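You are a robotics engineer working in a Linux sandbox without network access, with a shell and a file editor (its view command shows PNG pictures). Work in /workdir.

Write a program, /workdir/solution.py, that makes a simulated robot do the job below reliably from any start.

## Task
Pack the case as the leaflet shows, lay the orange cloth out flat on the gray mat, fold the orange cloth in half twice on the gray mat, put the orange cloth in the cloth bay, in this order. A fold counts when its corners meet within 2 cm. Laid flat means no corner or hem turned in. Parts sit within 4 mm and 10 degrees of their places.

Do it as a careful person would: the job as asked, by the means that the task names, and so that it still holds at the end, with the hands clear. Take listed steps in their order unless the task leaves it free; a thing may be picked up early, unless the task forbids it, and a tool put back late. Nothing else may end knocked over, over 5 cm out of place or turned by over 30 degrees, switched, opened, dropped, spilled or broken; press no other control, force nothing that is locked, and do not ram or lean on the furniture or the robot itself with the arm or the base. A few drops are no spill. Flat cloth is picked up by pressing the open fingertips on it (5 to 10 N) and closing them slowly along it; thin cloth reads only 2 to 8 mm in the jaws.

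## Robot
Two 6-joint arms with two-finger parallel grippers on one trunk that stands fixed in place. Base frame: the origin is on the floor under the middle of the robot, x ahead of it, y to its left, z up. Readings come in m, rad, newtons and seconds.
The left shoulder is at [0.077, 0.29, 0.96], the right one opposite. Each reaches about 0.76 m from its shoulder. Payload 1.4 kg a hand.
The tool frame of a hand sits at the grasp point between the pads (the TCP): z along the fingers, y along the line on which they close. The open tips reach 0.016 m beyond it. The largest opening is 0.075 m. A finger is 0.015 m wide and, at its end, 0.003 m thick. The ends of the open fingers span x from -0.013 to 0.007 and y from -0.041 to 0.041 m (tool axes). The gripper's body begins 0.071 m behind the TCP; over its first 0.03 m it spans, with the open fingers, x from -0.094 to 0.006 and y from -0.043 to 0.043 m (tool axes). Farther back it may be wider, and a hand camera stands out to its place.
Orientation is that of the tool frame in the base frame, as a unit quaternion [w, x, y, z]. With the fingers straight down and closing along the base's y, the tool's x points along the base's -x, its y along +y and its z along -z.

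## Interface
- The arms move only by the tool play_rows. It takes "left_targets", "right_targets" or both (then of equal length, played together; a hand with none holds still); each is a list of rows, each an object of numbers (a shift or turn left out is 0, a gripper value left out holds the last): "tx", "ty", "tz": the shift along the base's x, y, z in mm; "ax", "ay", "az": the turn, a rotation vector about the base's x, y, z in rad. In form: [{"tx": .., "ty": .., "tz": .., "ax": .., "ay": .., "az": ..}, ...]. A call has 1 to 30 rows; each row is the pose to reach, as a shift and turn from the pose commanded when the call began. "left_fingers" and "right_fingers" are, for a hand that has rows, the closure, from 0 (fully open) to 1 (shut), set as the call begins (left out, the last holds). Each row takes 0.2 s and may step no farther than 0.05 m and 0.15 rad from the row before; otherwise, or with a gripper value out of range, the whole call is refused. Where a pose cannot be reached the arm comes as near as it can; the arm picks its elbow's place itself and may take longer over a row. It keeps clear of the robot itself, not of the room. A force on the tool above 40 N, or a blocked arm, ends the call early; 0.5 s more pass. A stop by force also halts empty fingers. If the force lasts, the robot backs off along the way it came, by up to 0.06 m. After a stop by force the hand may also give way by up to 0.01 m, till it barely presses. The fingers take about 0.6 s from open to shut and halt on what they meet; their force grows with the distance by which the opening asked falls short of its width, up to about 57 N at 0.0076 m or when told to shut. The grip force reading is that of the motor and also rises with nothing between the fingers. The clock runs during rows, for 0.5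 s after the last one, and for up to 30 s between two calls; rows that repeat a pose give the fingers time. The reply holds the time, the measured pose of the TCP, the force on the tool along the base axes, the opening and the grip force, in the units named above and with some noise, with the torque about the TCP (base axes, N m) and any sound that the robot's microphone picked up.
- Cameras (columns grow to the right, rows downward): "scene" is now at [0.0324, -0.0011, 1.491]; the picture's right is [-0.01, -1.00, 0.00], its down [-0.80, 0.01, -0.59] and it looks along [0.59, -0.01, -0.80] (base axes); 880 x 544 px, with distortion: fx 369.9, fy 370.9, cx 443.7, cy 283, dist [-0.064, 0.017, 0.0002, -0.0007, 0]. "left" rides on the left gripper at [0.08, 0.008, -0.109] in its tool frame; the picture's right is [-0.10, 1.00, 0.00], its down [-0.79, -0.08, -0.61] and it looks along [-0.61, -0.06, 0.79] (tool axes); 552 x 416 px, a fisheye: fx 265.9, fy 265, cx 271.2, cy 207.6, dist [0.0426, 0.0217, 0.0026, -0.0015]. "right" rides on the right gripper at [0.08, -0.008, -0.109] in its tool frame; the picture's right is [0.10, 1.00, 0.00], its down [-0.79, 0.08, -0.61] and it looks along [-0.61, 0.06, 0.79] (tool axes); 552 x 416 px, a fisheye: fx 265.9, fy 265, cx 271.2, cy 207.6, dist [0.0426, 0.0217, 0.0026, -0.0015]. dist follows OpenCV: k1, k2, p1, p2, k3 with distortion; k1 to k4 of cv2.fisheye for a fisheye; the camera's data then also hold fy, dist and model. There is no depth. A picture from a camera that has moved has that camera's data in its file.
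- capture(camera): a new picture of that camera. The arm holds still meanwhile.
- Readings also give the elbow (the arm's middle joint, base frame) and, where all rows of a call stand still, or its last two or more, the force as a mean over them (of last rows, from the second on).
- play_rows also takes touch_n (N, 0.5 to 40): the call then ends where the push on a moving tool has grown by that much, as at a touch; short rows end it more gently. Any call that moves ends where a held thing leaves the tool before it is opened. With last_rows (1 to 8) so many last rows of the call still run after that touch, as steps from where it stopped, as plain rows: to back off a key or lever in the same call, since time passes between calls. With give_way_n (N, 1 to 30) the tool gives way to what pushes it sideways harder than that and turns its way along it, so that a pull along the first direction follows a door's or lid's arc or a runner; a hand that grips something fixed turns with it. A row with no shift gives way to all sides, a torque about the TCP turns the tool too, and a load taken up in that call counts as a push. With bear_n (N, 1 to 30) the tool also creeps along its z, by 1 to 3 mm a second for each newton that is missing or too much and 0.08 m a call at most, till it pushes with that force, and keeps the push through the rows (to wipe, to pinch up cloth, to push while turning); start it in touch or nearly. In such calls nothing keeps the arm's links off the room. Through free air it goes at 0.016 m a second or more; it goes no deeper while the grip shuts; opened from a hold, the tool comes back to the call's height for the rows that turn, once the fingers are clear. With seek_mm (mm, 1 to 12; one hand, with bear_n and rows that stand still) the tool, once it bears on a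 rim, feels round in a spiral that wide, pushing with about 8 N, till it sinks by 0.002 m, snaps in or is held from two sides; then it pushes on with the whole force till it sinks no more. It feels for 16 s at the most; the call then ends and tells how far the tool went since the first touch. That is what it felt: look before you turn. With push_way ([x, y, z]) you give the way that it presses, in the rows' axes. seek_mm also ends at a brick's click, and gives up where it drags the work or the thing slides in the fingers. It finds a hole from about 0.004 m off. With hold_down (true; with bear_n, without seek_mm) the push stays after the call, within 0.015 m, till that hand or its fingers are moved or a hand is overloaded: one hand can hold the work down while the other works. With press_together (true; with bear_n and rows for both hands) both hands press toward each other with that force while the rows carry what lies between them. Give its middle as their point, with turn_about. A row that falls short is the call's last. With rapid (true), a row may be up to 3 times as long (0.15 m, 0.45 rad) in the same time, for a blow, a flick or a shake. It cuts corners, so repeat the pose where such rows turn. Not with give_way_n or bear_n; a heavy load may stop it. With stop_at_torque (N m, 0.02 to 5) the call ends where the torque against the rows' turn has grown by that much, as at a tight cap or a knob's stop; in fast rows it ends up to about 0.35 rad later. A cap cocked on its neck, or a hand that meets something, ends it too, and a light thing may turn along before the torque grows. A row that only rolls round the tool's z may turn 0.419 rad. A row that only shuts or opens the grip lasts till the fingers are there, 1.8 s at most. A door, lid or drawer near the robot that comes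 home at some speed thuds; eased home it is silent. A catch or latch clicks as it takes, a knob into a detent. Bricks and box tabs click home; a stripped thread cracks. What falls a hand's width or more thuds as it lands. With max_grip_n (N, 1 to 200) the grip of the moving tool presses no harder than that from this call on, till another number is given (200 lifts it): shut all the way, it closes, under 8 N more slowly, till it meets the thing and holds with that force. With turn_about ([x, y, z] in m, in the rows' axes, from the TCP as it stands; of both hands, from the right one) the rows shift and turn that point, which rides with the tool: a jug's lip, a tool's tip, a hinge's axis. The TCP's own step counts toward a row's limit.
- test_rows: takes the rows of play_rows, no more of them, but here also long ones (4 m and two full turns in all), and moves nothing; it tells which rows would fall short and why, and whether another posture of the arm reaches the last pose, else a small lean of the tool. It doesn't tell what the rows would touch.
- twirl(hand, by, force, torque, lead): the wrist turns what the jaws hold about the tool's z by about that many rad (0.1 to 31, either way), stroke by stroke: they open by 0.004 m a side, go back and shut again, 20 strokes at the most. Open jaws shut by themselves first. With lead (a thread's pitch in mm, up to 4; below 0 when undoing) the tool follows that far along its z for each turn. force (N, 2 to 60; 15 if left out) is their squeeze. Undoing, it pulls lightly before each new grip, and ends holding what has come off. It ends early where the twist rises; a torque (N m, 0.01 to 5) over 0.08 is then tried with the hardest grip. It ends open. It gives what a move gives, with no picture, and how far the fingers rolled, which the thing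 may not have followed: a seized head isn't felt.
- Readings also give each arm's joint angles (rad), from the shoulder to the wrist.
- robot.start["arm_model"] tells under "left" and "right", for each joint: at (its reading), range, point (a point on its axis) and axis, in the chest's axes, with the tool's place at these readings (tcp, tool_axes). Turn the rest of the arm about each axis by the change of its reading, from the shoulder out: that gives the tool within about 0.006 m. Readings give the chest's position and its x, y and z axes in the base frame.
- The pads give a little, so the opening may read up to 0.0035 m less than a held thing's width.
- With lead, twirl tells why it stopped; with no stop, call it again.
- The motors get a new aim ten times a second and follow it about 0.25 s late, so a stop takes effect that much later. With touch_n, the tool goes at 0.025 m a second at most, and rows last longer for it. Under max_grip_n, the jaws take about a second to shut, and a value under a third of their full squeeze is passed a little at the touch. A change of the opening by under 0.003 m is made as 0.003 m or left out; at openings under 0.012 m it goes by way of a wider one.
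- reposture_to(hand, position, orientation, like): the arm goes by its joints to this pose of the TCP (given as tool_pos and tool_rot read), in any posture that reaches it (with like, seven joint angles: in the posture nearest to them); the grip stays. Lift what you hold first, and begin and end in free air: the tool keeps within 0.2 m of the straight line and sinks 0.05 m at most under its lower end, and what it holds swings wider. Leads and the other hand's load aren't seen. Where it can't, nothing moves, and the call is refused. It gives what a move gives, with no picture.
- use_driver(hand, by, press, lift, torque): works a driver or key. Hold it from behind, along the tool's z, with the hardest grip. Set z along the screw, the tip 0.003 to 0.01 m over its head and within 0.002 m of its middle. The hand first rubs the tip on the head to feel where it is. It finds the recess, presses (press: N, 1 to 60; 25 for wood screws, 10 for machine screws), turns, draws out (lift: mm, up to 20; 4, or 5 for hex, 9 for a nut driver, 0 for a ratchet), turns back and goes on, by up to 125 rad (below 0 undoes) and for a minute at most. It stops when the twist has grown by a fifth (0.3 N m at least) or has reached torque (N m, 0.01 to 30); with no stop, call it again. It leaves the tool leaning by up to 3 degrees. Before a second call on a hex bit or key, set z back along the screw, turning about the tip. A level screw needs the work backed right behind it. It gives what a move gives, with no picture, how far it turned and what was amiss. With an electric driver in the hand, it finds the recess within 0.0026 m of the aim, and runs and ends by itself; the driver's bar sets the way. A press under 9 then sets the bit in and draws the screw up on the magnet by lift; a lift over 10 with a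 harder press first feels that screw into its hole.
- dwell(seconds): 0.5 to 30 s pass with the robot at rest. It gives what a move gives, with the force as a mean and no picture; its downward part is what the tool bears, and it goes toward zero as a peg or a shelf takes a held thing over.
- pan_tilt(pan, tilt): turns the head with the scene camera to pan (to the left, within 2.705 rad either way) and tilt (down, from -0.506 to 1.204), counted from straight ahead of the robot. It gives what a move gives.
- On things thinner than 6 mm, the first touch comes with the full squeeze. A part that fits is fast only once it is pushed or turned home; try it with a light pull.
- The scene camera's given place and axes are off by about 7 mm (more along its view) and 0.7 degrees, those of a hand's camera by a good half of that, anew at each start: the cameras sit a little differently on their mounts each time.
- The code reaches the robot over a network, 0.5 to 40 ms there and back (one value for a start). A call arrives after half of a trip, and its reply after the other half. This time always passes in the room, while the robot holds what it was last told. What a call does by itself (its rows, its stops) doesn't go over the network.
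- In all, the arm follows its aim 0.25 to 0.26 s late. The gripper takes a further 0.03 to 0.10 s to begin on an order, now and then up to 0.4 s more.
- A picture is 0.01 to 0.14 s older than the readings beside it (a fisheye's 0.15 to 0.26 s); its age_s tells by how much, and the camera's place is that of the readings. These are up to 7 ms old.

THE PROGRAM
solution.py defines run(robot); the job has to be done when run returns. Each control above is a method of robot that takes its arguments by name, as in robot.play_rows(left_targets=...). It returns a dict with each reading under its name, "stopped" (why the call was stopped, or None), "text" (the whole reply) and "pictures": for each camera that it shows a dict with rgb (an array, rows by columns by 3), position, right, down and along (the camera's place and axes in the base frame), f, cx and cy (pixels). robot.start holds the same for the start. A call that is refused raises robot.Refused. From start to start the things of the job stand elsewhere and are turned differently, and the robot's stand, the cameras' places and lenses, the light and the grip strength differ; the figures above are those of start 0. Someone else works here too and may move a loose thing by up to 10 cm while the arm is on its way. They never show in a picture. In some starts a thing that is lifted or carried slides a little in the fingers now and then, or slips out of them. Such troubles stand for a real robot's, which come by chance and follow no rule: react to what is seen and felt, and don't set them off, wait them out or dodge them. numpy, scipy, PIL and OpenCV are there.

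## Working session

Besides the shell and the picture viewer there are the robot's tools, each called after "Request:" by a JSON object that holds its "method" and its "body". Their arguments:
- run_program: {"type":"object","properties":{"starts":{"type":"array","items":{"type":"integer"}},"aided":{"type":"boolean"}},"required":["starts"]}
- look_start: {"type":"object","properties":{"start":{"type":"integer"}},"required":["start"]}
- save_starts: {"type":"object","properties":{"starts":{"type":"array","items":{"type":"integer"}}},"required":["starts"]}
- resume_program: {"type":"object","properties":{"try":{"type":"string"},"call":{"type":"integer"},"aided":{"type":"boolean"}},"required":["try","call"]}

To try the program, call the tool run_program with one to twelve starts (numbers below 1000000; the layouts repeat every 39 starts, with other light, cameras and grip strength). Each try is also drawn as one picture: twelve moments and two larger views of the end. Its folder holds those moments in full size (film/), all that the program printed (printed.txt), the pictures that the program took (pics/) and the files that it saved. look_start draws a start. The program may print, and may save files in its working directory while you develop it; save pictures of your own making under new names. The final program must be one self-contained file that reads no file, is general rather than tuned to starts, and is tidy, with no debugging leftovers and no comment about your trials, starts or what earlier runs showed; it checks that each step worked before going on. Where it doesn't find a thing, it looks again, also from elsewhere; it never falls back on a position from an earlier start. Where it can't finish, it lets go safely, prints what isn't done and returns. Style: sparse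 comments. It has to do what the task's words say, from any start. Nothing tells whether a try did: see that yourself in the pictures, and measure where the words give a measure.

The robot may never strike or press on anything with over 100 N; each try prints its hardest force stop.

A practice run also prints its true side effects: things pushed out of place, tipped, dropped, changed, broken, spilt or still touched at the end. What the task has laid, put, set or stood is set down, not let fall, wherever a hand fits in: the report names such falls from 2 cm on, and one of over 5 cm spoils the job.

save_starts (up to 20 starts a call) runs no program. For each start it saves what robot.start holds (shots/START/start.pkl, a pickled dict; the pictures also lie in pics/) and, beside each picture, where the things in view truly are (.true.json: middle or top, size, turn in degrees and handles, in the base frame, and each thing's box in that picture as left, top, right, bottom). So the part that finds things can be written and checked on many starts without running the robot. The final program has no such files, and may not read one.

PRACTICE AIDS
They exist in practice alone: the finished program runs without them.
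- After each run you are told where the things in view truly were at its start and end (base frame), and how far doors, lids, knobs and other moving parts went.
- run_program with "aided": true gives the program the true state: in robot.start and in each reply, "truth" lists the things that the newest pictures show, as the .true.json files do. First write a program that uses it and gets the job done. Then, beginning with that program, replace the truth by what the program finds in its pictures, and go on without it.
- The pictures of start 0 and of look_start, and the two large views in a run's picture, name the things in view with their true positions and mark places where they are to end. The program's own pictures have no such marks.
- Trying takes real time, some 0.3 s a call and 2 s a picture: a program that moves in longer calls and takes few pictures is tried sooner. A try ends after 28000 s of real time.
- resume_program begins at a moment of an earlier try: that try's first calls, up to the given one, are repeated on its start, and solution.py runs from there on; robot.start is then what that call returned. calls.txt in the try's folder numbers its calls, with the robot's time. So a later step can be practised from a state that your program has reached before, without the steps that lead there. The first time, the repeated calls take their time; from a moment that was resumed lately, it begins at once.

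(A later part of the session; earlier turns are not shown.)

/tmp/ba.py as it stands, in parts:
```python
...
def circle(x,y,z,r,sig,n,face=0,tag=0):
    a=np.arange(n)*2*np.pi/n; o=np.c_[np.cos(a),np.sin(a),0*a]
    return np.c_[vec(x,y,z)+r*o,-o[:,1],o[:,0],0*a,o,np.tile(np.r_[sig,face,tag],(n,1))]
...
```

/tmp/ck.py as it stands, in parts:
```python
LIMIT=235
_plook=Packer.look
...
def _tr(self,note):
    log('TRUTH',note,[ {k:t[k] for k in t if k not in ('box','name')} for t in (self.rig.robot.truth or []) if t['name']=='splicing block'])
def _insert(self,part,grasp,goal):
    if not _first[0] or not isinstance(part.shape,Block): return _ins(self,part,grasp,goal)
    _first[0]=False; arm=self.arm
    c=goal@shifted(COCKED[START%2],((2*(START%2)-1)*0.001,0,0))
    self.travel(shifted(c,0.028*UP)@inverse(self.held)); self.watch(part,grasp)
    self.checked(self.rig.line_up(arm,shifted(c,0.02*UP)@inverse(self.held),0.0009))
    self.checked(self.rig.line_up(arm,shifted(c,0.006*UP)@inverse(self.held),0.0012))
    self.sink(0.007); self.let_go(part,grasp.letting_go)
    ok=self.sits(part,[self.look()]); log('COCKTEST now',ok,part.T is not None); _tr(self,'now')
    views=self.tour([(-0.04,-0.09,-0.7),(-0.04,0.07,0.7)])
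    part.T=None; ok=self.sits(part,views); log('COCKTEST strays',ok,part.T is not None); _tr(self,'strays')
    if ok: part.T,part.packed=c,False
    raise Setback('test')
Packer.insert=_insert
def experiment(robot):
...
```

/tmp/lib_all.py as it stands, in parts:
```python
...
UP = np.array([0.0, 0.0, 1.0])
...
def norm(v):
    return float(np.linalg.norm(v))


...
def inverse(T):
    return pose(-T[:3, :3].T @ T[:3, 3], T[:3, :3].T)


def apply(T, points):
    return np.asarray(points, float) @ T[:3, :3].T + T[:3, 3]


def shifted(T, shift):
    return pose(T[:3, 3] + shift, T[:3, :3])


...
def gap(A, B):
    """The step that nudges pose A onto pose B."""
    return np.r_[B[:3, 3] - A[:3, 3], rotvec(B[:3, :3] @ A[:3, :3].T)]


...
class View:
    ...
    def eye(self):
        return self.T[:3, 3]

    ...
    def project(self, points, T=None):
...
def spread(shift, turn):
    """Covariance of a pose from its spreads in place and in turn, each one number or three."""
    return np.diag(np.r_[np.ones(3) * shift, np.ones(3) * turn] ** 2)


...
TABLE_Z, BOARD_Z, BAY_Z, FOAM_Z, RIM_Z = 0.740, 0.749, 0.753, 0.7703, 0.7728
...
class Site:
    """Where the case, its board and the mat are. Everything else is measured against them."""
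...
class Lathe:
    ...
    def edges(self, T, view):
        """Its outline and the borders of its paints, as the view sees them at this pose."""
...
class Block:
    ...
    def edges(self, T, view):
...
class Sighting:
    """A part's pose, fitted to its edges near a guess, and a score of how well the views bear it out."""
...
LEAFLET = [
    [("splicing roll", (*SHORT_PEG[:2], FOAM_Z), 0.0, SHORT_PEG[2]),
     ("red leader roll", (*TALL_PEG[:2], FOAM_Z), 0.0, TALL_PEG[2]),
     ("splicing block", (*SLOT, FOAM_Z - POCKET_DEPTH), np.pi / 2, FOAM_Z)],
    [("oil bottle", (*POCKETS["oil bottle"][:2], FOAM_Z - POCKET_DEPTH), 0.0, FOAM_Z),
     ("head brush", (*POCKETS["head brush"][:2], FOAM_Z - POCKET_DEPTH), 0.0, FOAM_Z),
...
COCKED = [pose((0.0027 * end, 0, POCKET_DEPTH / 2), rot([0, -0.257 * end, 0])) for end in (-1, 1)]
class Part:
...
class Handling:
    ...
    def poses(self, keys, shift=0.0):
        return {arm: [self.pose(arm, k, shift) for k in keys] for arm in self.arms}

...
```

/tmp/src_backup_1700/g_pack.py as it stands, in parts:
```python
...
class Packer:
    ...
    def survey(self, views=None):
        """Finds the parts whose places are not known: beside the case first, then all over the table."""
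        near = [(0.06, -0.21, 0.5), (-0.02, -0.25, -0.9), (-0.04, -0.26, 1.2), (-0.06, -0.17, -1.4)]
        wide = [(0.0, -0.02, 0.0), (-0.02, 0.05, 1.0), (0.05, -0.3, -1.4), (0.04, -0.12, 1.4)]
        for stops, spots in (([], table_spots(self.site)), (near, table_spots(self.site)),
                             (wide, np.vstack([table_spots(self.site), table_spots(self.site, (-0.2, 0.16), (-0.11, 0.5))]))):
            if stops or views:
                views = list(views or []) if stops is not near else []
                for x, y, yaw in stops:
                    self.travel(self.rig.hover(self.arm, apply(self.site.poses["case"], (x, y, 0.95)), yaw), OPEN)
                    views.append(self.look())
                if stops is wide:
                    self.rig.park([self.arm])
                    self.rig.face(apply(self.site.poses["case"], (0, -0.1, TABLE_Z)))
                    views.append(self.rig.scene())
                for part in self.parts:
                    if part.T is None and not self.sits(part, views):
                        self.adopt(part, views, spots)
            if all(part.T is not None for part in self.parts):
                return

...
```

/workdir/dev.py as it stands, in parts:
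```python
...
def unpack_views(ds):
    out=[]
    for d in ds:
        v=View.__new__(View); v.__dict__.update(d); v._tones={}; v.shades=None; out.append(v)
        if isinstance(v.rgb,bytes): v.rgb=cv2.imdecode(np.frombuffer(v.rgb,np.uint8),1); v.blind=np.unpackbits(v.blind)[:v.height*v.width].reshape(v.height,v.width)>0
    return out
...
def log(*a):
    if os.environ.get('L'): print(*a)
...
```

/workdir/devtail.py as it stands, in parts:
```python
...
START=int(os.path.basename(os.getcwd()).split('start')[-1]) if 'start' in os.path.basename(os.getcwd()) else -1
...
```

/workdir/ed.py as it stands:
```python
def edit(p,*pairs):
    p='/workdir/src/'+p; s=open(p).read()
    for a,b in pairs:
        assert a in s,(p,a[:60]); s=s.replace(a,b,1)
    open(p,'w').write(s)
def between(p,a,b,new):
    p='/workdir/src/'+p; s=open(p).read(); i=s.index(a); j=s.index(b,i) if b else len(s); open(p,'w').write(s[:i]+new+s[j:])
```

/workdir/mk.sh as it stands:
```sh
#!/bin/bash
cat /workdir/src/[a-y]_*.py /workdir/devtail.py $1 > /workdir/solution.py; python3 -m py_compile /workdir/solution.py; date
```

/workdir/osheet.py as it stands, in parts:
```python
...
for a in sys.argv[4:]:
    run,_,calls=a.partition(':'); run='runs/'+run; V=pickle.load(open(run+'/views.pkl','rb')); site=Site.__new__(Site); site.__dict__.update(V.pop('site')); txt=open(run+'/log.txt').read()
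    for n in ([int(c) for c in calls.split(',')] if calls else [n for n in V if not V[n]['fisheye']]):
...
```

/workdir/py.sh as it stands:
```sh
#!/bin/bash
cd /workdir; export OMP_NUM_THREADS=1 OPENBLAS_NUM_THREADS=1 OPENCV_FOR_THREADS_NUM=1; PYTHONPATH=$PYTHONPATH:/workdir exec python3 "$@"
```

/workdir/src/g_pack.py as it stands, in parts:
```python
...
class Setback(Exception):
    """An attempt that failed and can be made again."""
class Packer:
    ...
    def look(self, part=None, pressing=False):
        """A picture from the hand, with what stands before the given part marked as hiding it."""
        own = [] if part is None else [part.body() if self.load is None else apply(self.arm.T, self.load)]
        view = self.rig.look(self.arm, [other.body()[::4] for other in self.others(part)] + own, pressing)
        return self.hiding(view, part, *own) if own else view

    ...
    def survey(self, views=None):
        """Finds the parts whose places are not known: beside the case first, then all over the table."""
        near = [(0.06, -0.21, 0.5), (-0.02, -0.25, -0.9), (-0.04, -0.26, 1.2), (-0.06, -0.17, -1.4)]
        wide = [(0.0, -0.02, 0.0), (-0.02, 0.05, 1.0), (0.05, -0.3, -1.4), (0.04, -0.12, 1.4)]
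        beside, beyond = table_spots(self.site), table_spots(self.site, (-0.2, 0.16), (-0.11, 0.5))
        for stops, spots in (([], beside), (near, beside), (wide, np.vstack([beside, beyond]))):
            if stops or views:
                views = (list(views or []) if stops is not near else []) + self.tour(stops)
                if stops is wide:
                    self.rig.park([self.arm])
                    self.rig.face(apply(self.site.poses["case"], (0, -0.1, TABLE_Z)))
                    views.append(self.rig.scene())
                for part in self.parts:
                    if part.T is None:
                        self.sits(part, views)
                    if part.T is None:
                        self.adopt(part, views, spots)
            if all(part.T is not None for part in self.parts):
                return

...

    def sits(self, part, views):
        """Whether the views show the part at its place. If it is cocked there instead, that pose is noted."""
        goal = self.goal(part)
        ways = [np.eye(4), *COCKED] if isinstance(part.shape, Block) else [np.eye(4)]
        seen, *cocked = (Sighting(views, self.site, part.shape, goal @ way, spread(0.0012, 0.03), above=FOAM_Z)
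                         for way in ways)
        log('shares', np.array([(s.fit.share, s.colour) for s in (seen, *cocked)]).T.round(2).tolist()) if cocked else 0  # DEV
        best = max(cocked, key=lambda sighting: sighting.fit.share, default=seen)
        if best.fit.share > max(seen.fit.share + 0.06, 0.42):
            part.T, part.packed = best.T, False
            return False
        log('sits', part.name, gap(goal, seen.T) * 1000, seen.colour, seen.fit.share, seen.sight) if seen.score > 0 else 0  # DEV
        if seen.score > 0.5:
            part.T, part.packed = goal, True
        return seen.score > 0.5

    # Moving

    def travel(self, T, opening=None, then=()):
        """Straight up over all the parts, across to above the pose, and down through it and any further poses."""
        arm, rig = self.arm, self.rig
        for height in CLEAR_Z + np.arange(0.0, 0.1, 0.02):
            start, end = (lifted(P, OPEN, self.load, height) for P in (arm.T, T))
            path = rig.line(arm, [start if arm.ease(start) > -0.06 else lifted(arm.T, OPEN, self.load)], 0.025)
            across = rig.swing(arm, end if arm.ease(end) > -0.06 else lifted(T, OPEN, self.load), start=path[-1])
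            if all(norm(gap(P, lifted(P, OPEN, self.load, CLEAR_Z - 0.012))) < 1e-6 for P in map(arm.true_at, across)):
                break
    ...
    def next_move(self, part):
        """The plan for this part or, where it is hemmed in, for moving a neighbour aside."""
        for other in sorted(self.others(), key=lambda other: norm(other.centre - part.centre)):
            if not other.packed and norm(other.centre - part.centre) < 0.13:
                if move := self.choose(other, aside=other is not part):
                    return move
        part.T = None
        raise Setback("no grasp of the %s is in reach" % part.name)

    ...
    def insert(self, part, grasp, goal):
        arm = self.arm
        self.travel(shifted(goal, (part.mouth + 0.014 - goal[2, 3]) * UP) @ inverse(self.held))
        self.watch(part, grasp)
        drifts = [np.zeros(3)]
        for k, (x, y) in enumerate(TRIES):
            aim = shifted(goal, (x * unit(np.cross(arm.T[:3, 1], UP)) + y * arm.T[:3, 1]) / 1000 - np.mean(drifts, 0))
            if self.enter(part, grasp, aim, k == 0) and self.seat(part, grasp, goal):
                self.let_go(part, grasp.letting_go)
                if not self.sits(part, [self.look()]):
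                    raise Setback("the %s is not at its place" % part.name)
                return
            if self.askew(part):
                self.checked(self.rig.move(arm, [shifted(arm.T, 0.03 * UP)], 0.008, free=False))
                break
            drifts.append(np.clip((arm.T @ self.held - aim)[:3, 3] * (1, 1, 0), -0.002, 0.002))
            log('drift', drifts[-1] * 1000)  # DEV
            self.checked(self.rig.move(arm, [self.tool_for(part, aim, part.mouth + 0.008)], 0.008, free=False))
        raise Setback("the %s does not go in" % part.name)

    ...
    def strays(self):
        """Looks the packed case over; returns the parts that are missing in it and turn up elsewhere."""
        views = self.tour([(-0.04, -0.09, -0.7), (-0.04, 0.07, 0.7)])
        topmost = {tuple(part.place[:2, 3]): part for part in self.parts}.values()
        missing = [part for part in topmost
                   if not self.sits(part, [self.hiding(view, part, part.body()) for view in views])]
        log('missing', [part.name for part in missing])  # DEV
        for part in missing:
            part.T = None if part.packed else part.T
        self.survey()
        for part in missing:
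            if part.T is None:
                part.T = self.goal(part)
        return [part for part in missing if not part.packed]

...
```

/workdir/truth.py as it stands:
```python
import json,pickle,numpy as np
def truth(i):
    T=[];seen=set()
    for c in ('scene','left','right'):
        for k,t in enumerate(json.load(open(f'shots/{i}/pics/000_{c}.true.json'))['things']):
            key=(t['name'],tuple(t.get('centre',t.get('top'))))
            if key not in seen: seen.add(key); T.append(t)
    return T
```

View /workdir/runs/061_start38/film.png

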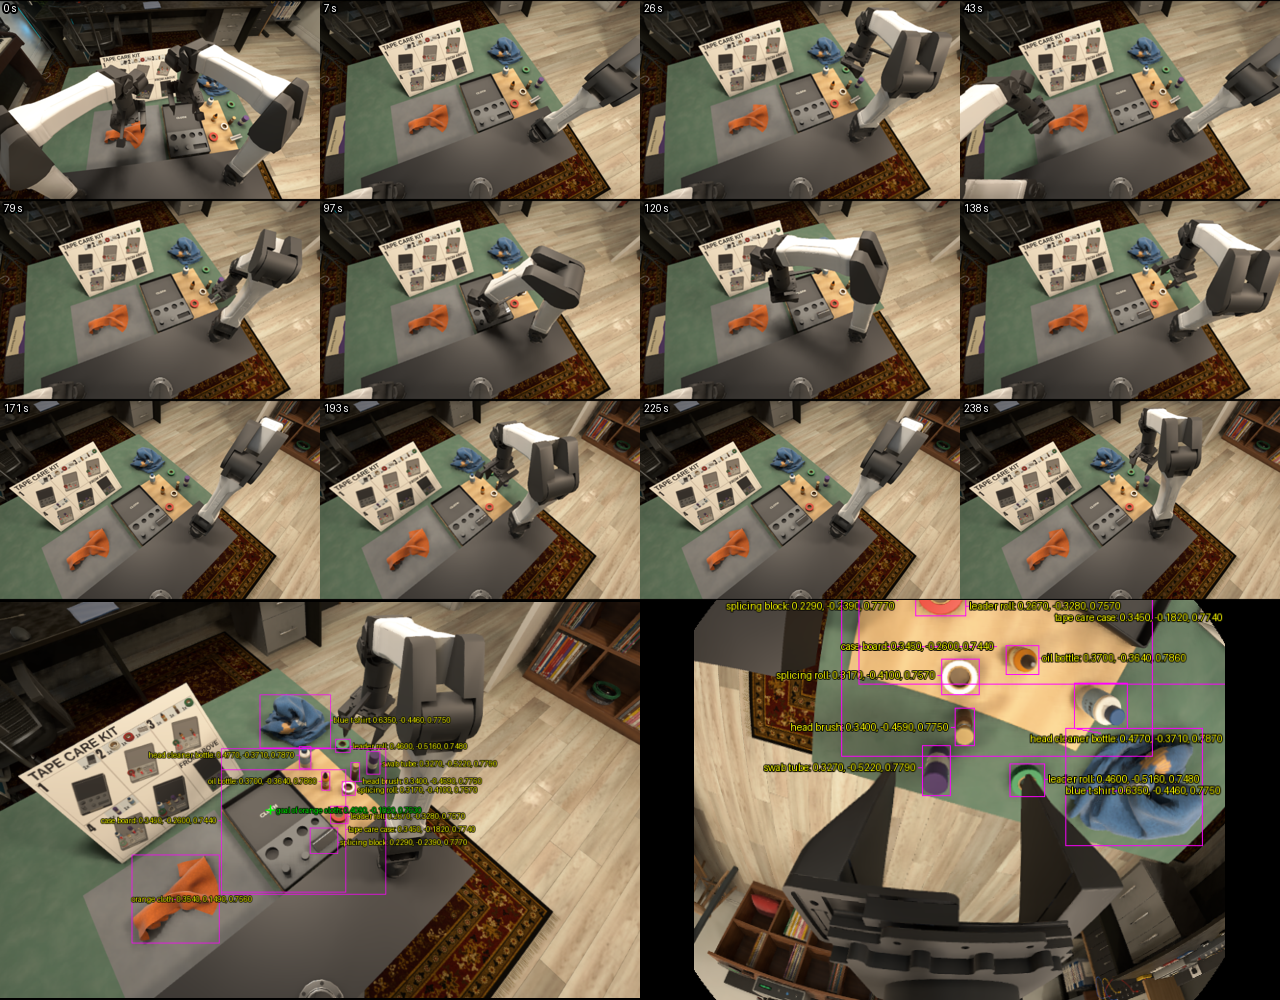

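```bash
cd /workdir && grep -n "class Sighting" -A48 src/e_find.py; grep -n "class Fit" -A75 src/*.py | cut -d- -f3- | head -110; grep -n "class Block" -A60 src/*.py | cut -d- -f3-
cat > /tmp/ov.py <<'EOF'
import os,sys,re,glob,pickle
from dev import *
blk=Part(*LEAFLET[0][2]); tiles=[]
for s,calls in ((43,(44,46,48,72)),(77,(48,50,52,75)),(80,(44,46,48,110)),(82,(43,45,47,67))):
    V=pickle.load(open('runs/061_start%d/views.pkl'%s,'rb')); site=Site.__new__(Site); site.__dict__.update(V['site']); row=[]
    g=site.poses['case']@blk.place
    keys=sorted(k for k in V if k!='site')
    for c in calls:
        k=max(q for q in keys if q<=c); v=unpack_views([V[k]])[0]
        p=v.project(apply(g,0.02*UP)[None])[0] if hasattr(v,'project') else None
        im=cv2.copyMakeBorder(v.rgb,100,100,100,100,cv2.BORDER_CONSTANT); x,y=int(p[0])+100,int(p[1])+100
        x=np.clip(x,80,im.shape[1]-80); y=np.clip(y,80,im.shape[0]-80)
        row.append(cv2.resize(im[y-80:y+80,x-80:x+80],(320,320),interpolation=cv2.INTER_CUBIC))
    tiles.append(np.hstack(row))
im=np.vstack(tiles); im=(255*(im/255.)**0.7).astype(np.uint8); cv2.imwrite('v/a.png',im[...,::-1])
EOF
grep -n "def " src/b_*.py | head -40; ./py.sh /tmp/ov.py
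```

```text
73:class Sighting:
74-    """A part's pose, fitted to its edges near a guess, and a score of how well the views bear it out."""
75-
76-    def __init__(self, views, site, shape, T, cov, reaches=(4, 3, 2), search=False, above=0.0):
77-        middle = pose(shape.height / 2 * UP)
78-
79-        def edges_of(M, view):
80-            edges = shape.edges(M @ inverse(middle), view)
81-            return edges[edges[:, 2] > above]
82-
83-        start = search_pose(views, edges_of, T @ middle, cov, 1200) if search else T @ middle
84-        self.fit = Fit(views, edges_of, start, cov, reaches, T @ middle, 0.06)
85-        self.T, self.centre = self.fit.T @ inverse(middle), self.fit.T[:3, 3]
86-        self.colour, self.sight = (float(v[0]) for v in likeness(views, site, shape, self.T, above=above))
87-        if isinstance(shape, Block) and site.floor(self.centre) == BAY_Z:  # It mirrors as gray as the bay is.
88-            self.colour = max(self.colour, 0.25)
89-        self.score = min(self.colour, 0.5 + 0.2 * self.colour) + self.fit.share
90-
91-
92-def settled(site, shape, T):
93-    """The ways in which the part could rest near this pose, flat or tipped over an edge, each with its doubt."""
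94-    if site.floor(T[:3, 3]) == FOAM_Z and T[2, 3] < FOAM_Z - 0.004:  # The foam holds it as it is.
95-        return [(T, spread(0.001, 0.02))]
96-    axis = int(np.argmax(np.abs(T[2, :3])))
97-    upright = axis == 2 or isinstance(shape, Block)
98-    up = T[:3, axis] * np.sign(T[2, axis]) if upright else unit(UP - T[2, 2] * T[:3, 2])
99-    centre = apply(T, shape.height / 2 * UP)
100-    flat = pose(centre, rot(unit(np.cross(up, UP)) * np.arccos(min(up[2], 1))) @ T[:3, :3])
101-    hull = apply(flat, shape.hull - shape.height / 2 * UP)
102-    hull = hull[hull[:, 2] < hull[:, 2].min() + 0.002]
103-    slants = np.mgrid[-0.44:0.45:0.04, -0.44:0.45:0.04].reshape(2, -1).T
104-    lifts = np.max(site.floor(hull) - hull[:, 2] - slants @ (hull - centre)[:, :2].T, 1)
105-    ways = []
106-    rests = {(lifts[k], *slants[k]) for weight in 0.003 * np.vstack([np.eye(2), -np.eye(2)])
107-             for k in [np.argmin(lifts + slants @ weight)]} | {(site.floor(centre) - hull[:, 2].min(), 0.0, 0.0)}
108-    for lift, along_x, along_y in np.unique(np.round(list(rests), 4), axis=0):
109-        tipped = np.hypot(along_x, along_y) > 0.01
110-        rest = nudged(flat, vec(0, 0, lift, along_y, -along_x, 0)) @ pose(-shape.height / 2 * UP)
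111-        tilt = 0.05 if tipped else 0.004 if upright else 0.02
112-        ways.append((rest, spread((0.004, 0.004, 0.002 if tipped else 0.0005), (tilt, tilt, 0.15))))
113-    return ways
114-
115-
116-def sight_near(views, site, shape, T, search=True):
117-    """The best sighting of a part that rests near this pose."""
118-    for reaches in ((4, 3), (3, 2)):
119-        sighting = max((Sighting(views, site, shape, *way, reaches, search) for way in settled(site, shape, T)),
120-                       key=lambda s: s.score)
121-        T, search = sighting.T, False
src/b_edges.py:115:class Fit:
    """The pose of a body, fitted to its edges in some views, near a prior pose with covariance cov."""

    def __init__(self, views, edges_of, T, cov, reaches=(5, 3, 2), prior=None, trust=1.0):
        prior, stiffness = T if prior is None else prior, np.linalg.inv(cov)
        self.information, self.matched, self.expected = np.zeros((6, 6)), 0.0, 0
        for reach in reaches:
            pairs = []
            for view in views:
                edges, pixels, normal = shown(view, edges_of(T, view))
                if len(edges):
                    pairs.append((view, apply(inverse(T), edges[:, :3]), normal,
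                                  *snap(view, edges, pixels, normal, reach)))
            for _ in range(3 if pairs else 0):
                rows, misses, weights = [], [], []
                for view, own, normal, found, sure in pairs:
                    points = apply(T, own)
                    rows.append(np.einsum("nk,nkj->nj", normal, pixel_rates(view, points, T[:3, 3])))
                    misses.append(np.sum((found - view.project(points)) * normal, 1))
                    weights.append(sure)
                J, miss, sure = np.vstack(rows), np.concatenate(misses), np.concatenate(weights)
                weight = trust * sure / (1 + (miss / (0.4 * reach)) ** 2) ** 2 / (0.25 * reach) ** 2
                self.information = J.T @ (J * weight[:, None])
                T = nudged(T, np.linalg.solve(self.information + stiffness,
                                              J.T @ (weight * miss) + stiffness @ gap(T, prior)))
                self.matched, self.expected = float(np.sum(sure * (np.abs(miss) < 0.8))), len(miss)
        self.T, self.share = T, self.matched / max(self.expected, 1)
        self.cov = np.linalg.inv(self.information + stiffness)


def spread(shift, turn):
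    """Covariance of a pose from its spreads in place and in turn, each one number or three."""
    return np.diag(np.r_[np.ones(3) * shift, np.ones(3) * turn] ** 2)


def from_above(view, image, z, xs, ys):
    """The image redrawn on a level plane, and which of those points the view sees."""
    X, Y = np.meshgrid(xs, ys, indexing="ij")
    pixels = view.project(np.stack([X, Y, np.full_like(X, z)], -1))
    return sample(image, pixels), view.sees(pixels)


def find_flat(view, edges):
    """The place and turn on the table at which a flat body's edges fit best."""
    step, pad = 0.004, 75
    xs, ys = np.arange(-0.15, 1.05, step), np.arange(-0.95, 0.95, step)
    image, seen = from_above(view, view.tones(1.5), np.median(edges[:, 2]), xs, ys)
    along_y, along_x = (s * seen[..., None] for s in slopes(cv2.GaussianBlur(image, (0, 0), 0.8)))
    best = (-np.inf, None)
    for yaw in np.arange(-0.6, 0.61, 0.04):
        score, maps = 0.0, {}
        for edge in placed(edges[::3], pose(np.zeros(3), rot_z(yaw))):
            angle = round(np.arctan2(edge[7], edge[6]) / 0.4) * 0.4
            key = (angle, *edge[9:12])
            if key not in maps:
                slope = along_x * np.float32(np.cos(angle)) + along_y * np.float32(np.sin(angle))
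                maps[key] = np.tanh(slope @ edge[9:12].astype(np.float32) / 0.05)
            i, j = np.round(edge[:2] / step).astype(int) + pad
            score = score + maps[key][i:i + len(xs) - 2 * pad, j:j + len(ys) - 2 * pad]
        i, j = np.unravel_index(np.argmax(score), score.shape)
        if score[i, j] > best[0]:
            best = (score[i, j], pose((xs[i + pad], ys[j + pad], 0.0), rot_z(yaw)))
    return best[1]


# The fixtures, each about its own middle, at their heights over the floor.
TABLE_Z, BOARD_Z, BAY_Z, FOAM_Z, RIM_Z = 0.740, 0.749, 0.753, 0.7703, 0.7728
MAT_HALF, BOARD_HALF, CASE_HALF = vec(0.18, 0.20), vec(0.16, 0.185), vec(0.1555, 0.1026)
TABLE, TABLE_HALF = vec(0.123, -0.14), vec(0.327, 0.597)
POCKETS = {"cleaner bottle": (-0.0555, 0.0698, 0.0176), "oil bottle": (-0.0555, 0.0179, 0.0126),
           "swab tube": (-0.0555, -0.0310, 0.0151), "head brush": (-0.0555, -0.0760, 0.0111)}
TALL_PEG, SHORT_PEG, PEG_RADIUS = vec(-0.1183, 0.0671, 0.799), vec(-0.1183, 0.0073, 0.783), 0.010
SLOT, SLOT_HALF = vec(-0.1184, -0.0581), vec(0.0118, 0.0347)
FOAM, FOAM_HALF = vec(-0.0888, 0.0), vec(0.0634, 0.0994)
BAY, BAY_HALF = vec(0.063, 0.0), vec(0.088, 0.098)
FIXTURES = {
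src/d_parts.py:69:class Block:
    """The splicing block. Its faces are mirrors: only the one that looks up has a colour of its own."""

    half, height, radius, bore, groove = vec(0.034, 0.011, 0.015), 0.030, 0.011, 0.0, 0.003
    spins, holds = (0.0, np.pi), (0.026, 0.028)

    def __init__(self):
        middle = self.half[2] * UP
        lattice = np.mgrid[-1:1:35j, -1:1:7j, -1:1:7j].reshape(3, -1).T
        self.hull = lattice[(np.abs(lattice) > 0.99).sum(1) > 1] * self.half + middle
        faces = [(axis, side) for axis in (1, 2) for side in (-1, 1)]
        grid = np.array(list(itertools.product(np.linspace(-0.92, 0.92, 10), (-0.8, -0.5, 0.5, 0.8))))
        self.skin = np.vstack([np.insert(grid, axis, side, 1) for axis, side in faces]) * self.half + middle
        self.normals = np.repeat([side * np.eye(3)[axis] for axis, side in faces], len(grid), 0)
        self.skin_paints = ["steel"] * len(self.skin)

    def edges(self, T, view):
        axis = 1 + int(abs(T[2, 2]) > abs(T[2, 1]))
        up, across = np.eye(3)[axis] * np.sign(T[2, axis]), np.eye(3)[3 - axis]
        middle, along = self.half[2] * UP + up * self.half, vec(1, 0, 0)
        edges = []
        for side in (-1, 1):
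            for out, way, count in ((across, along, 20), (along, across, 8)):
                centre = middle + side * out * self.half
                edges.append(line_edge(centre - 0.9 * way * self.half, centre + 0.9 * way * self.half, side * out,
                                       ANY, count))
            if unit(apply(inverse(T), view.eye) - self.height * UP)[2] > 0.25:
                end = vec(0.9 * self.half[0], side * self.groove, self.height)
                edges.append(line_edge(end * (-1, 1, 1), end, (0, side, 0), BRIGHTER, 14))
        return placed(np.vstack(edges), T)

    def rests(self):
        return [(np.eye(4), np.pi), (pose((0, self.half[2], self.half[1]), rot([np.pi / 2, 0, 0])), np.pi)]

    def grooved(self, views, T):
        """How much darker than its flanks the groove shows at this pose; None if that face is in no view."""
        points = apply(T, np.stack(np.meshgrid(np.linspace(-0.028, 0.028, 15), (-0.007, 0.0, 0.007), self.height),
                                   -1)[:, :, 0])
        depths = []
        for view in views:
            pixels = view.project(points)
            if unit(view.eye - points[1, 7]) @ T[:3, 2] > 0.2:
                light = np.log(sample(view.tones(0.8), pixels)[..., 0])[:, view.sees(pixels).all(0)]
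                depths += list(np.minimum(light[0], light[2]) - light[1])
        return float(np.median(depths)) if len(depths) > 6 else None


def roll(radius, paint):
    return Lathe((11.5, 13), (0, 11, None), (0, radius, paint), (16, radius, paint), (16, 13, paint), (16, 11, "tan"))


SHAPES = {
    "splicing roll": roll(20, "white"), "red leader roll": roll(24, "red"), "green leader roll": roll(24, "green"),
    "splicing block": Block(),
    "oil bottle": Lathe((32, 35), (0, 0, None), (0, 12, None), (18, 12, "amber"), (40, 12, "cream"),
                        (44, 12, "amber"), (51, 7, "amber"), (61, 6.8, "black"), (74, 2, "black"), (74, 0, "black")),
    "head brush": Lathe((31, 33), (0, 0, None), (0, 10.3, None), (38, 10.3, "brown"), (42, 8, "brown"),
                        (53, 7, None), (70, 9.5, "tan"), (70, 0, "tan")),
    "swab tube": Lathe((40, 50), (0, 0, None), (0, 14.6, None), (23, 14.6, "purple"), (50, 14.6, "cream"),
                       (78, 14.8, "purple"), (78, 0, "purple")),
    "cleaner bottle": Lathe((36, 42), (0, 0, None), (0, 17, None), (18, 17, "white"), (48, 17, "sky"), (53, 17, "white"),
9:def line_edge(a, b, outward, change, count, facing=0):
15:def ring_edge(centre, radius, change, count, facing=0):
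21:def box_edges(centre, half, z, change, step, facing=0):
32:def placed(edges, T):
37:def shown(view, edges):
48:def pixel_rates(view, points, pivot):
55:def contrast(slope, change):
60:def snap(view, edges, pixels, normal, reach):
77:def traced(view, edges):
85:def slopes(image):
90:def search_pose(views, edges_of, T, cov, draws=2500):
118:    def __init__(self, views, edges_of, T, cov, reaches=(5, 3, 2), prior=None, trust=1.0):
145:def spread(shift, turn):
150:def from_above(view, image, z, xs, ys):
157:def find_flat(view, edges):
205:    def __init__(self, view):
211:    def adjust(self, views, reaches=(3, 2), doubt=spread(0.012, 0.015)):
233:    def own_edges(self, name, view):
241:    def within(self, name, points, half):
244:    def on_table(self, points, margin=0.0):
248:    def locate(self, view, pivot, cov, reaches=(4, 3, 2), search=False):
253:        def edges_of(moved, _):
262:    def floor(self, points):
```

View /workdir/v/a.png

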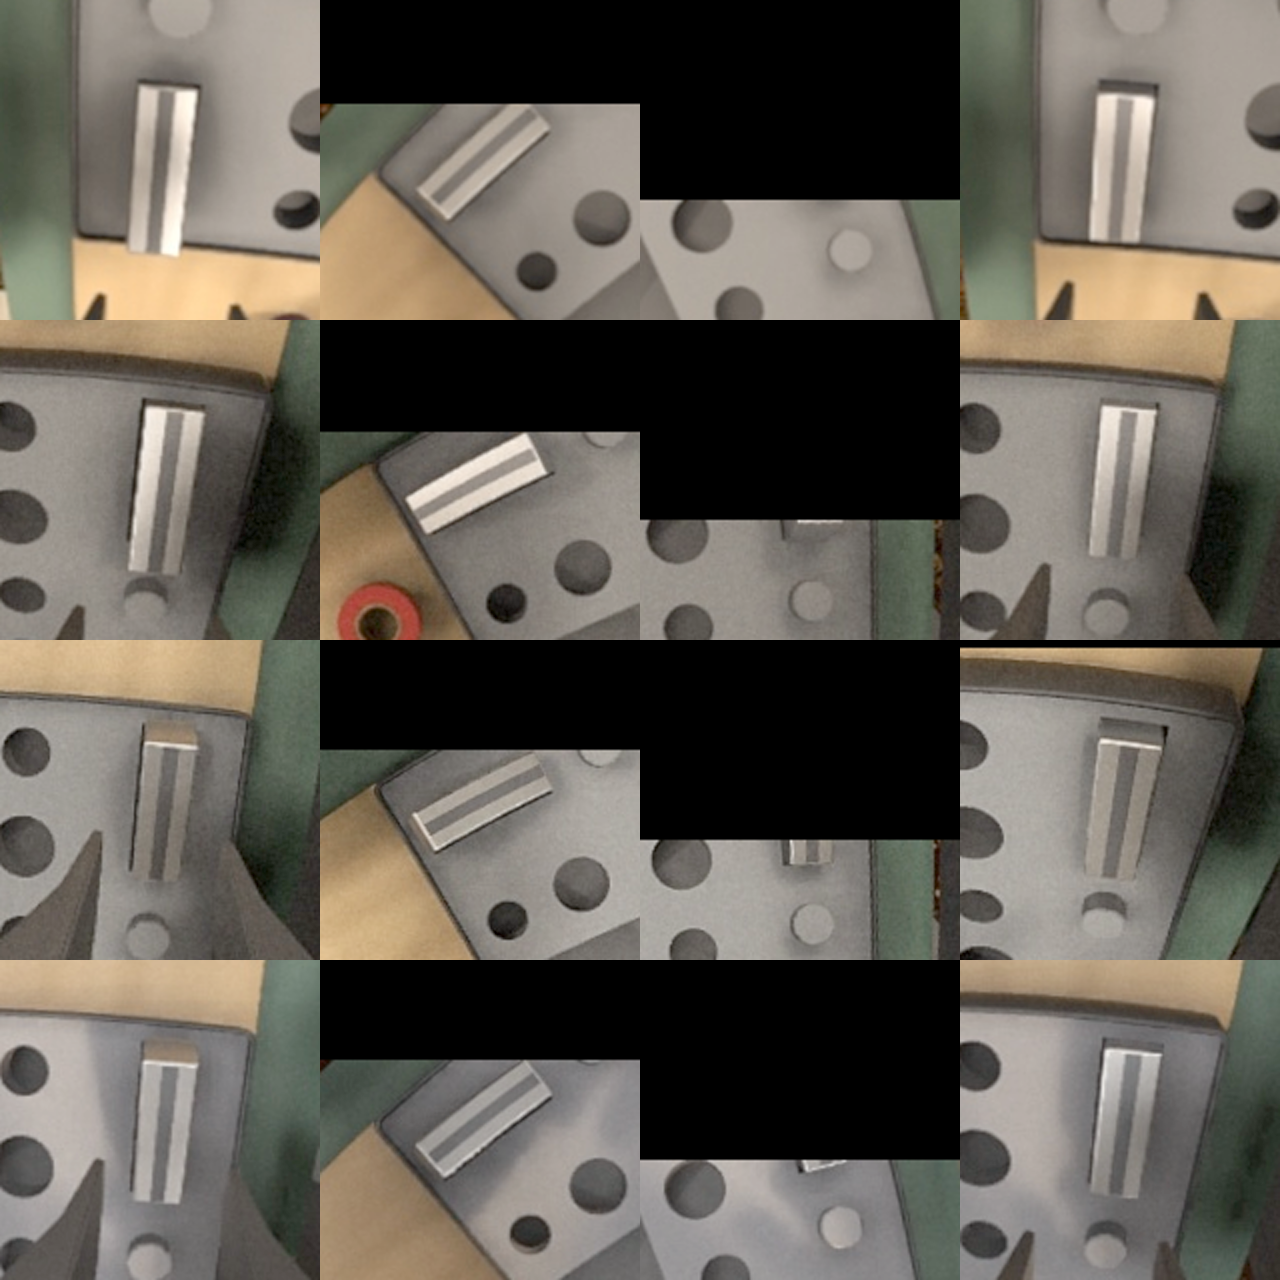

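```bash
cd /workdir && cat > /tmp/ov.py <<'EOF'
import os,sys,re,glob,pickle
from dev import *
blk=Part(*LEAFLET[0][2]); tiles=[]
for s,c in ((43,44),(80,44),(82,43)):
    V=pickle.load(open('runs/061_start%d/views.pkl'%s,'rb')); site=Site.__new__(Site); site.__dict__.update(V['site']); row=[]
    g=site.poses['case']@blk.place
    keys=sorted(k for k in V if k!='site')
    k=max(q for q in keys if q<=c); v=unpack_views([V[k]])[0]
    p=v.project(apply(g,0.02*UP)[None])[0]; print(s,v.located,v.eye-g[:3,3])
    for w in [np.eye(4),*COCKED]:
        S=Sighting([v],site,blk.shape,g@w,spread(0.0012,0.03),above=FOAM_Z)
        x,y=int(p[0]),int(p[1]); im=cv2.resize(v.rgb[y-60:y+60,x-60:x+60],(420,420),interpolation=cv2.INTER_CUBIC); im=(255*(im/255.)**0.7).astype(np.uint8)
        for T,col in ((g@w,(255,0,0)),(S.T,(0,255,0))):
            for q in v.project(blk.shape.edges(T,v)[:,:3]): cv2.circle(im,(int((q[0]-x+60.5)*3.5),int((q[1]-y+60.5)*3.5)),1,col,-1)
        cv2.putText(im,'%.2f'%S.fit.share,(5,25),0,0.8,(255,255,0),2); row.append(im)
    tiles.append(np.hstack(row))
cv2.imwrite('v/a.png',np.vstack(tiles)[...,::-1])
# side views of a seated block
for d in sorted(glob.glob('runs/054_*'))[:8]:
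    V=pickle.load(open(d+'/views.pkl','rb')); site=Site.__new__(Site); site.__dict__.update(V['site']); L=open(d+'/log.txt').read(); g=site.poses['case']@blk.place
    a=int(re.search(r'\[(\d+) \d+s\] sits splicing block',L)[1]); b=int(re.search(r'\[(\d+) \d+s\] missing',L)[1]); out=[]
    for k in sorted(q for q in V if q!='site' and a<q<b):
        v=unpack_views([V[k]])[0]; e=apply(inverse(g),v.eye); ang=np.degrees(np.arctan2(abs(e[1]),e[2]-0.03))
        if ang>15 and getattr(v,'located',0) and norm(e)<0.3:
            S=[Sighting([v],site,blk.shape,g@w,spread(0.0012,0.03),above=FOAM_Z) for w in [np.eye(4),*COCKED]]
            if S[0].fit.expected>60: out.append('%d°:%2.0f|%2.0f %2.0f'%(ang,*(100*s.fit.share for s in S)))
    print(d[5:],'  '.join(out[:9]))
EOF
./py.sh /tmp/ov.py; grep -n "def hover" -A14 src/*.py | cut -d- -f3-; grep -n "def lifted" -A10 src/*.py | cut -d- -f3-; grep -n "^CLEAR_Z\|CLEAR_Z =" src/*.py
```

```text
43 True [-0.0056  0.1126  0.2126]
80 True [ 0.0102 -0.0482  0.2573]
82 True [ 0.0076 -0.0485  0.252 ]
054_start52 15°:39| 4  8  23°:26| 8 18  24°:27|13 21  29°:26| 4  9  15°:48| 9 18  20°:62| 3  1  31°:40| 3  2  36°:45| 4  5  22°:61|13 12
054_start53 17°:33| 6 15  15°:36| 9  6  16°:34| 7  5  19°:32| 8  8  20°:40|10 14  33°:38| 4  1  38°:46| 5  6  23°:51|12 11  24°:57|13 11
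054_start54 17°:40| 9 10  28°:37| 5  6  34°:37| 4  2  22°:42|13 13  24°:43|13 17  23°:51|14 18  26°:59|12 12  18°:55|17  9  20°:64|11 11
054_start55 16°:29| 5  8  24°:50|16 18  25°:60|13 10  25°:61|13 15  25°:60|11 17  25°:51| 9 15  27°:56| 9 14  18°:56|13 11  24°:60|14 11
054_start56 16°:24| 5  7  19°:54| 9 10  22°:23| 5  3  32°:21| 5 17  26°:65|14 18  28°:72| 8 17  33°:67|11 15  21°:73|17 23
054_start57 27°:50| 1  8  31°:52| 3 10  42°:56| 6  9  17°:23| 9  7  22°:25|10 13  23°:29|10 12  24°:38|14 15  23°:32|12 10  24°:36| 9 15
054_start58 15°:32|18 12  16°:33| 9 11  19°:24| 9  8  29°:58| 4 12  44°:60| 5  8  49°:49| 6  7  23°:56| 2 13  25°:63| 2 13  28°: 0| 6  5
054_start59 16°:41|11 16  27°:35| 6  6  31°:30| 3  4  22°:62|14 13  23°:62|10 12  26°:52| 3 11  17°:58|17 10  15°:45|16 16
src/c_arm.py:369:    def hover(self, arm, point, yaw=0.0, lean=0.0):
        """The most upright pose in reach at a point; yaw and lean count from the arm's own direction."""
        bearing = np.arctan2(*(point - arm.base)[1::-1])
        for extra in np.arange(0.0, 1.0, 0.1):
            T = pose(point, rot_z(bearing) @ rot([0, -lean - extra, 0]) @ facing_down(yaw))
            if arm.ease(T) > 0.06:
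                break
        return T

    def calibrate(self):
        """Finds the fixtures, then learns each arm's errors from pictures of them. Returns all the views."""
        self.go({arm: shifted(arm.T, (0, 0, max(0.0, 0.97 - arm.at[2]))) for arm in self.arms.values()}, OPEN)
        self.park(self.arms.values())
        for point in ((0.36, -0.14), (0.4, 0.0), (0.33, -0.25), (0.3, -0.1)):
            self.face(vec(*point, TABLE_Z))
src/f_plan.py:69:def lifted(T, width, load=None, z=CLEAR_Z):
    """The pose straight above at which the hand and its load (points in the tool's frame) stay over this height."""
    points = hand_outline(width) if load is None else np.vstack([hand_outline(width), load])
    return shifted(T, max(0.0, z - apply(T, points)[:, 2].min()) * UP)


class Grasp:
    """A way to hold a part: the tool's pose in the part's frame."""

    def __init__(self, point, axes, width, cost=0.0):
        self.T, self.width, self.cost = pose(point, axes) @ pose(-PAD), width, cost
src/f_plan.py:6:CLEAR_Z = 0.86
```

View /workdir/v/a.png

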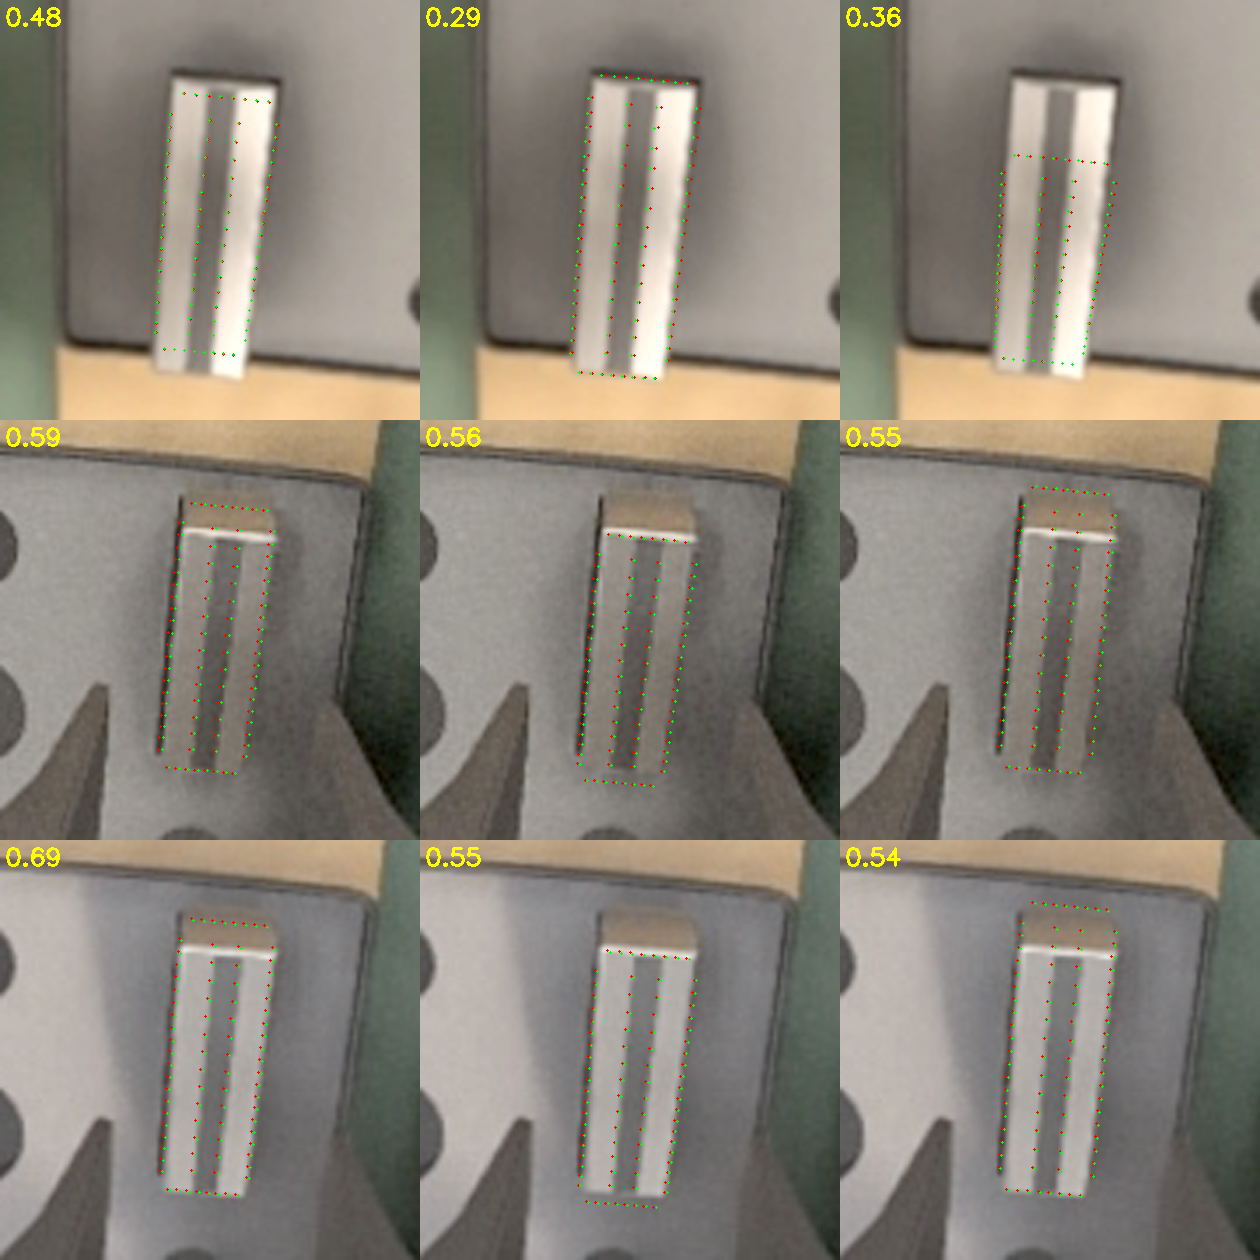

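```bash
cd /workdir && cat > e_tmp.py <<'EOF'
from ed import *
import re
s=open('src/g_pack.py').read()
a=s.index('    def sits(self'); b=s.index('    # Moving')
s=s[:a]+'''    def sits(self, part, views):
        """Whether the views show the part at its place."""
        goal = self.goal(part)
        seen = Sighting(views, self.site, part.shape, goal, spread(0.0012, 0.03), above=FOAM_Z)
        log('sits', part.name, gap(goal, seen.T) * 1000, seen.colour, seen.fit.share, seen.sight) if seen.score > 0 else 0  # DEV
        if seen.score > 0.5:
            part.T, part.packed = goal, True
        return seen.score > 0.5

    def confirm(self, part):
        """Checks the part just let go at its place; the block also from its side, where a raised end shows."""
        views = [self.look()]
        if isinstance(part.shape, Block):
            self.travel(shifted(self.arm.T, 0.1 * self.site.poses["case"][:3, 0]))
            views.append(self.look())
            level, *cocked = (Sighting(views[1:], self.site, part.shape, self.goal(part) @ way, spread(0.0015, 0.03),
                                       search=True, above=FOAM_Z) for way in [np.eye(4), *COCKED])
            log('shares', np.array([(s.fit.share, s.colour) for s in (level, *cocked)]).T.round(2).tolist(), views[1].located)  # DEV
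            best = max(cocked, key=lambda sighting: sighting.fit.share)
            if best.fit.share > max(level.fit.share + 0.08, 0.3):
                part.T = best.T
                raise Setback("the %s is cocked in its slot" % part.name)
        if not any(self.sits(part, [view]) for view in views):
            raise Setback("the %s is not at its place" % part.name)

'''+s[b:]
open('src/g_pack.py','w').write(s)
edit('g_pack.py',
("""                    if part.T is None:
                        self.sits(part, views)
                    if part.T is None:
""","""                    if part.T is None and not self.sits(part, views):
"""),
("""                if not self.sits(part, [self.look()]):
                    raise Setback("the %s is not at its place" % part.name)
                return
""","""                self.confirm(part)
                return
"""),
("part.T = None if part.packed else part.T","part.T = None"))
s=open('/tmp/ck.py').read()
a=s.index("    ok=self.sits(part,[self.look()])"); b=s.index("Packer.insert=_insert")
s=s[:a]+'''    try:
        self.confirm(part); log('COCKTEST missed'); part.T,part.packed=c,False
    except Setback as e:
        log('COCKTEST',e)
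        if part.T is None: part.T=c
        else: log('COCKPOSE',part.centre,part.T[2,:3])
    _tr(self,'now')
    raise Setback('test')
'''+s[b:]
s=s.replace('LIMIT=235','LIMIT=140').replace("COCKED[START%2],((2*(START%2)-1)*0.001,0,0)","COCKED[START%2],(0,0,0)")
open('/tmp/ck.py','w').write(s)
EOF
python3 e_tmp.py && ./mk.sh /tmp/ck.py && sed -i 's/spread(0.0012,0.03),above=FOAM_Z) for w in \[np.eye(4),\*COCKED\]\]/spread(0.0015,0.03),search=True,above=FOAM_Z) for w in [np.eye(4),*COCKED]]/; s/ang>15/ang>20/' /tmp/ov.py && time timeout 60 ./py.sh /tmp/ov.py
```

```text
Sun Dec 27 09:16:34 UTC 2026
43 True [-0.0056  0.1126  0.2126]
80 True [ 0.0102 -0.0482  0.2573]
82 True [ 0.0076 -0.0485  0.252 ]
054_start52 23°:35|17 16  24°:36|15 19  29°:44| 5  7  20°:42| 8  8  31°:43| 9  7  36°:48| 7 10  22°:50|19 18  23°:63|19  7  25°:57|14 15
054_start53 20°:36| 9 14  33°:38| 6  5  38°:46| 4  5  23°:53|18 10  24°:50|17  8  26°:64|16 13  37°:58|11 15  20°:73|20 13  21°:62|15 15
054_start54 28°:35| 8  6  34°:38|10  4  22°:54|18 21  24°:54|16 14  23°:58|18 20  26°:60|16 13  20°:68|16 12  21°:57|12 10  25°:66| 9 13
054_start55 24°:54|15 17  25°:62|18 11  25°:51|14 18  25°:58|15 18  25°:58|14 17  27°:62|14 13  24°:65|14  9  26°:67|14 10  31°:62| 7 10
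054_start56 22°:32| 7  7  32°:31| 8 17  26°:68|15 20  28°:71|11 14  33°:69|12 15  21°:74|22 26
054_start57 27°:68| 6  9  31°:65| 7  9  42°:66| 6  9  22°:36|17 15  23°:38|14 18  24°:37|15 20  23°:30|16 18  24°:38|17 18  25°:33|18 18
054_start58 29°:60| 8 17  44°:53| 4  6  49°:54| 3  8  23°:55| 6 13  25°:57| 8 13  28°:58| 2 10  25°:70|14 15  27°:71|14 16  31°:63|11 13
054_start59 27°:33| 8  9  31°:35| 6  4  22°:57|18 19  23°:63|14  9  26°:62|17 16
real	0m24.350s
user	0m22.407s
sys	0m1.936s
```

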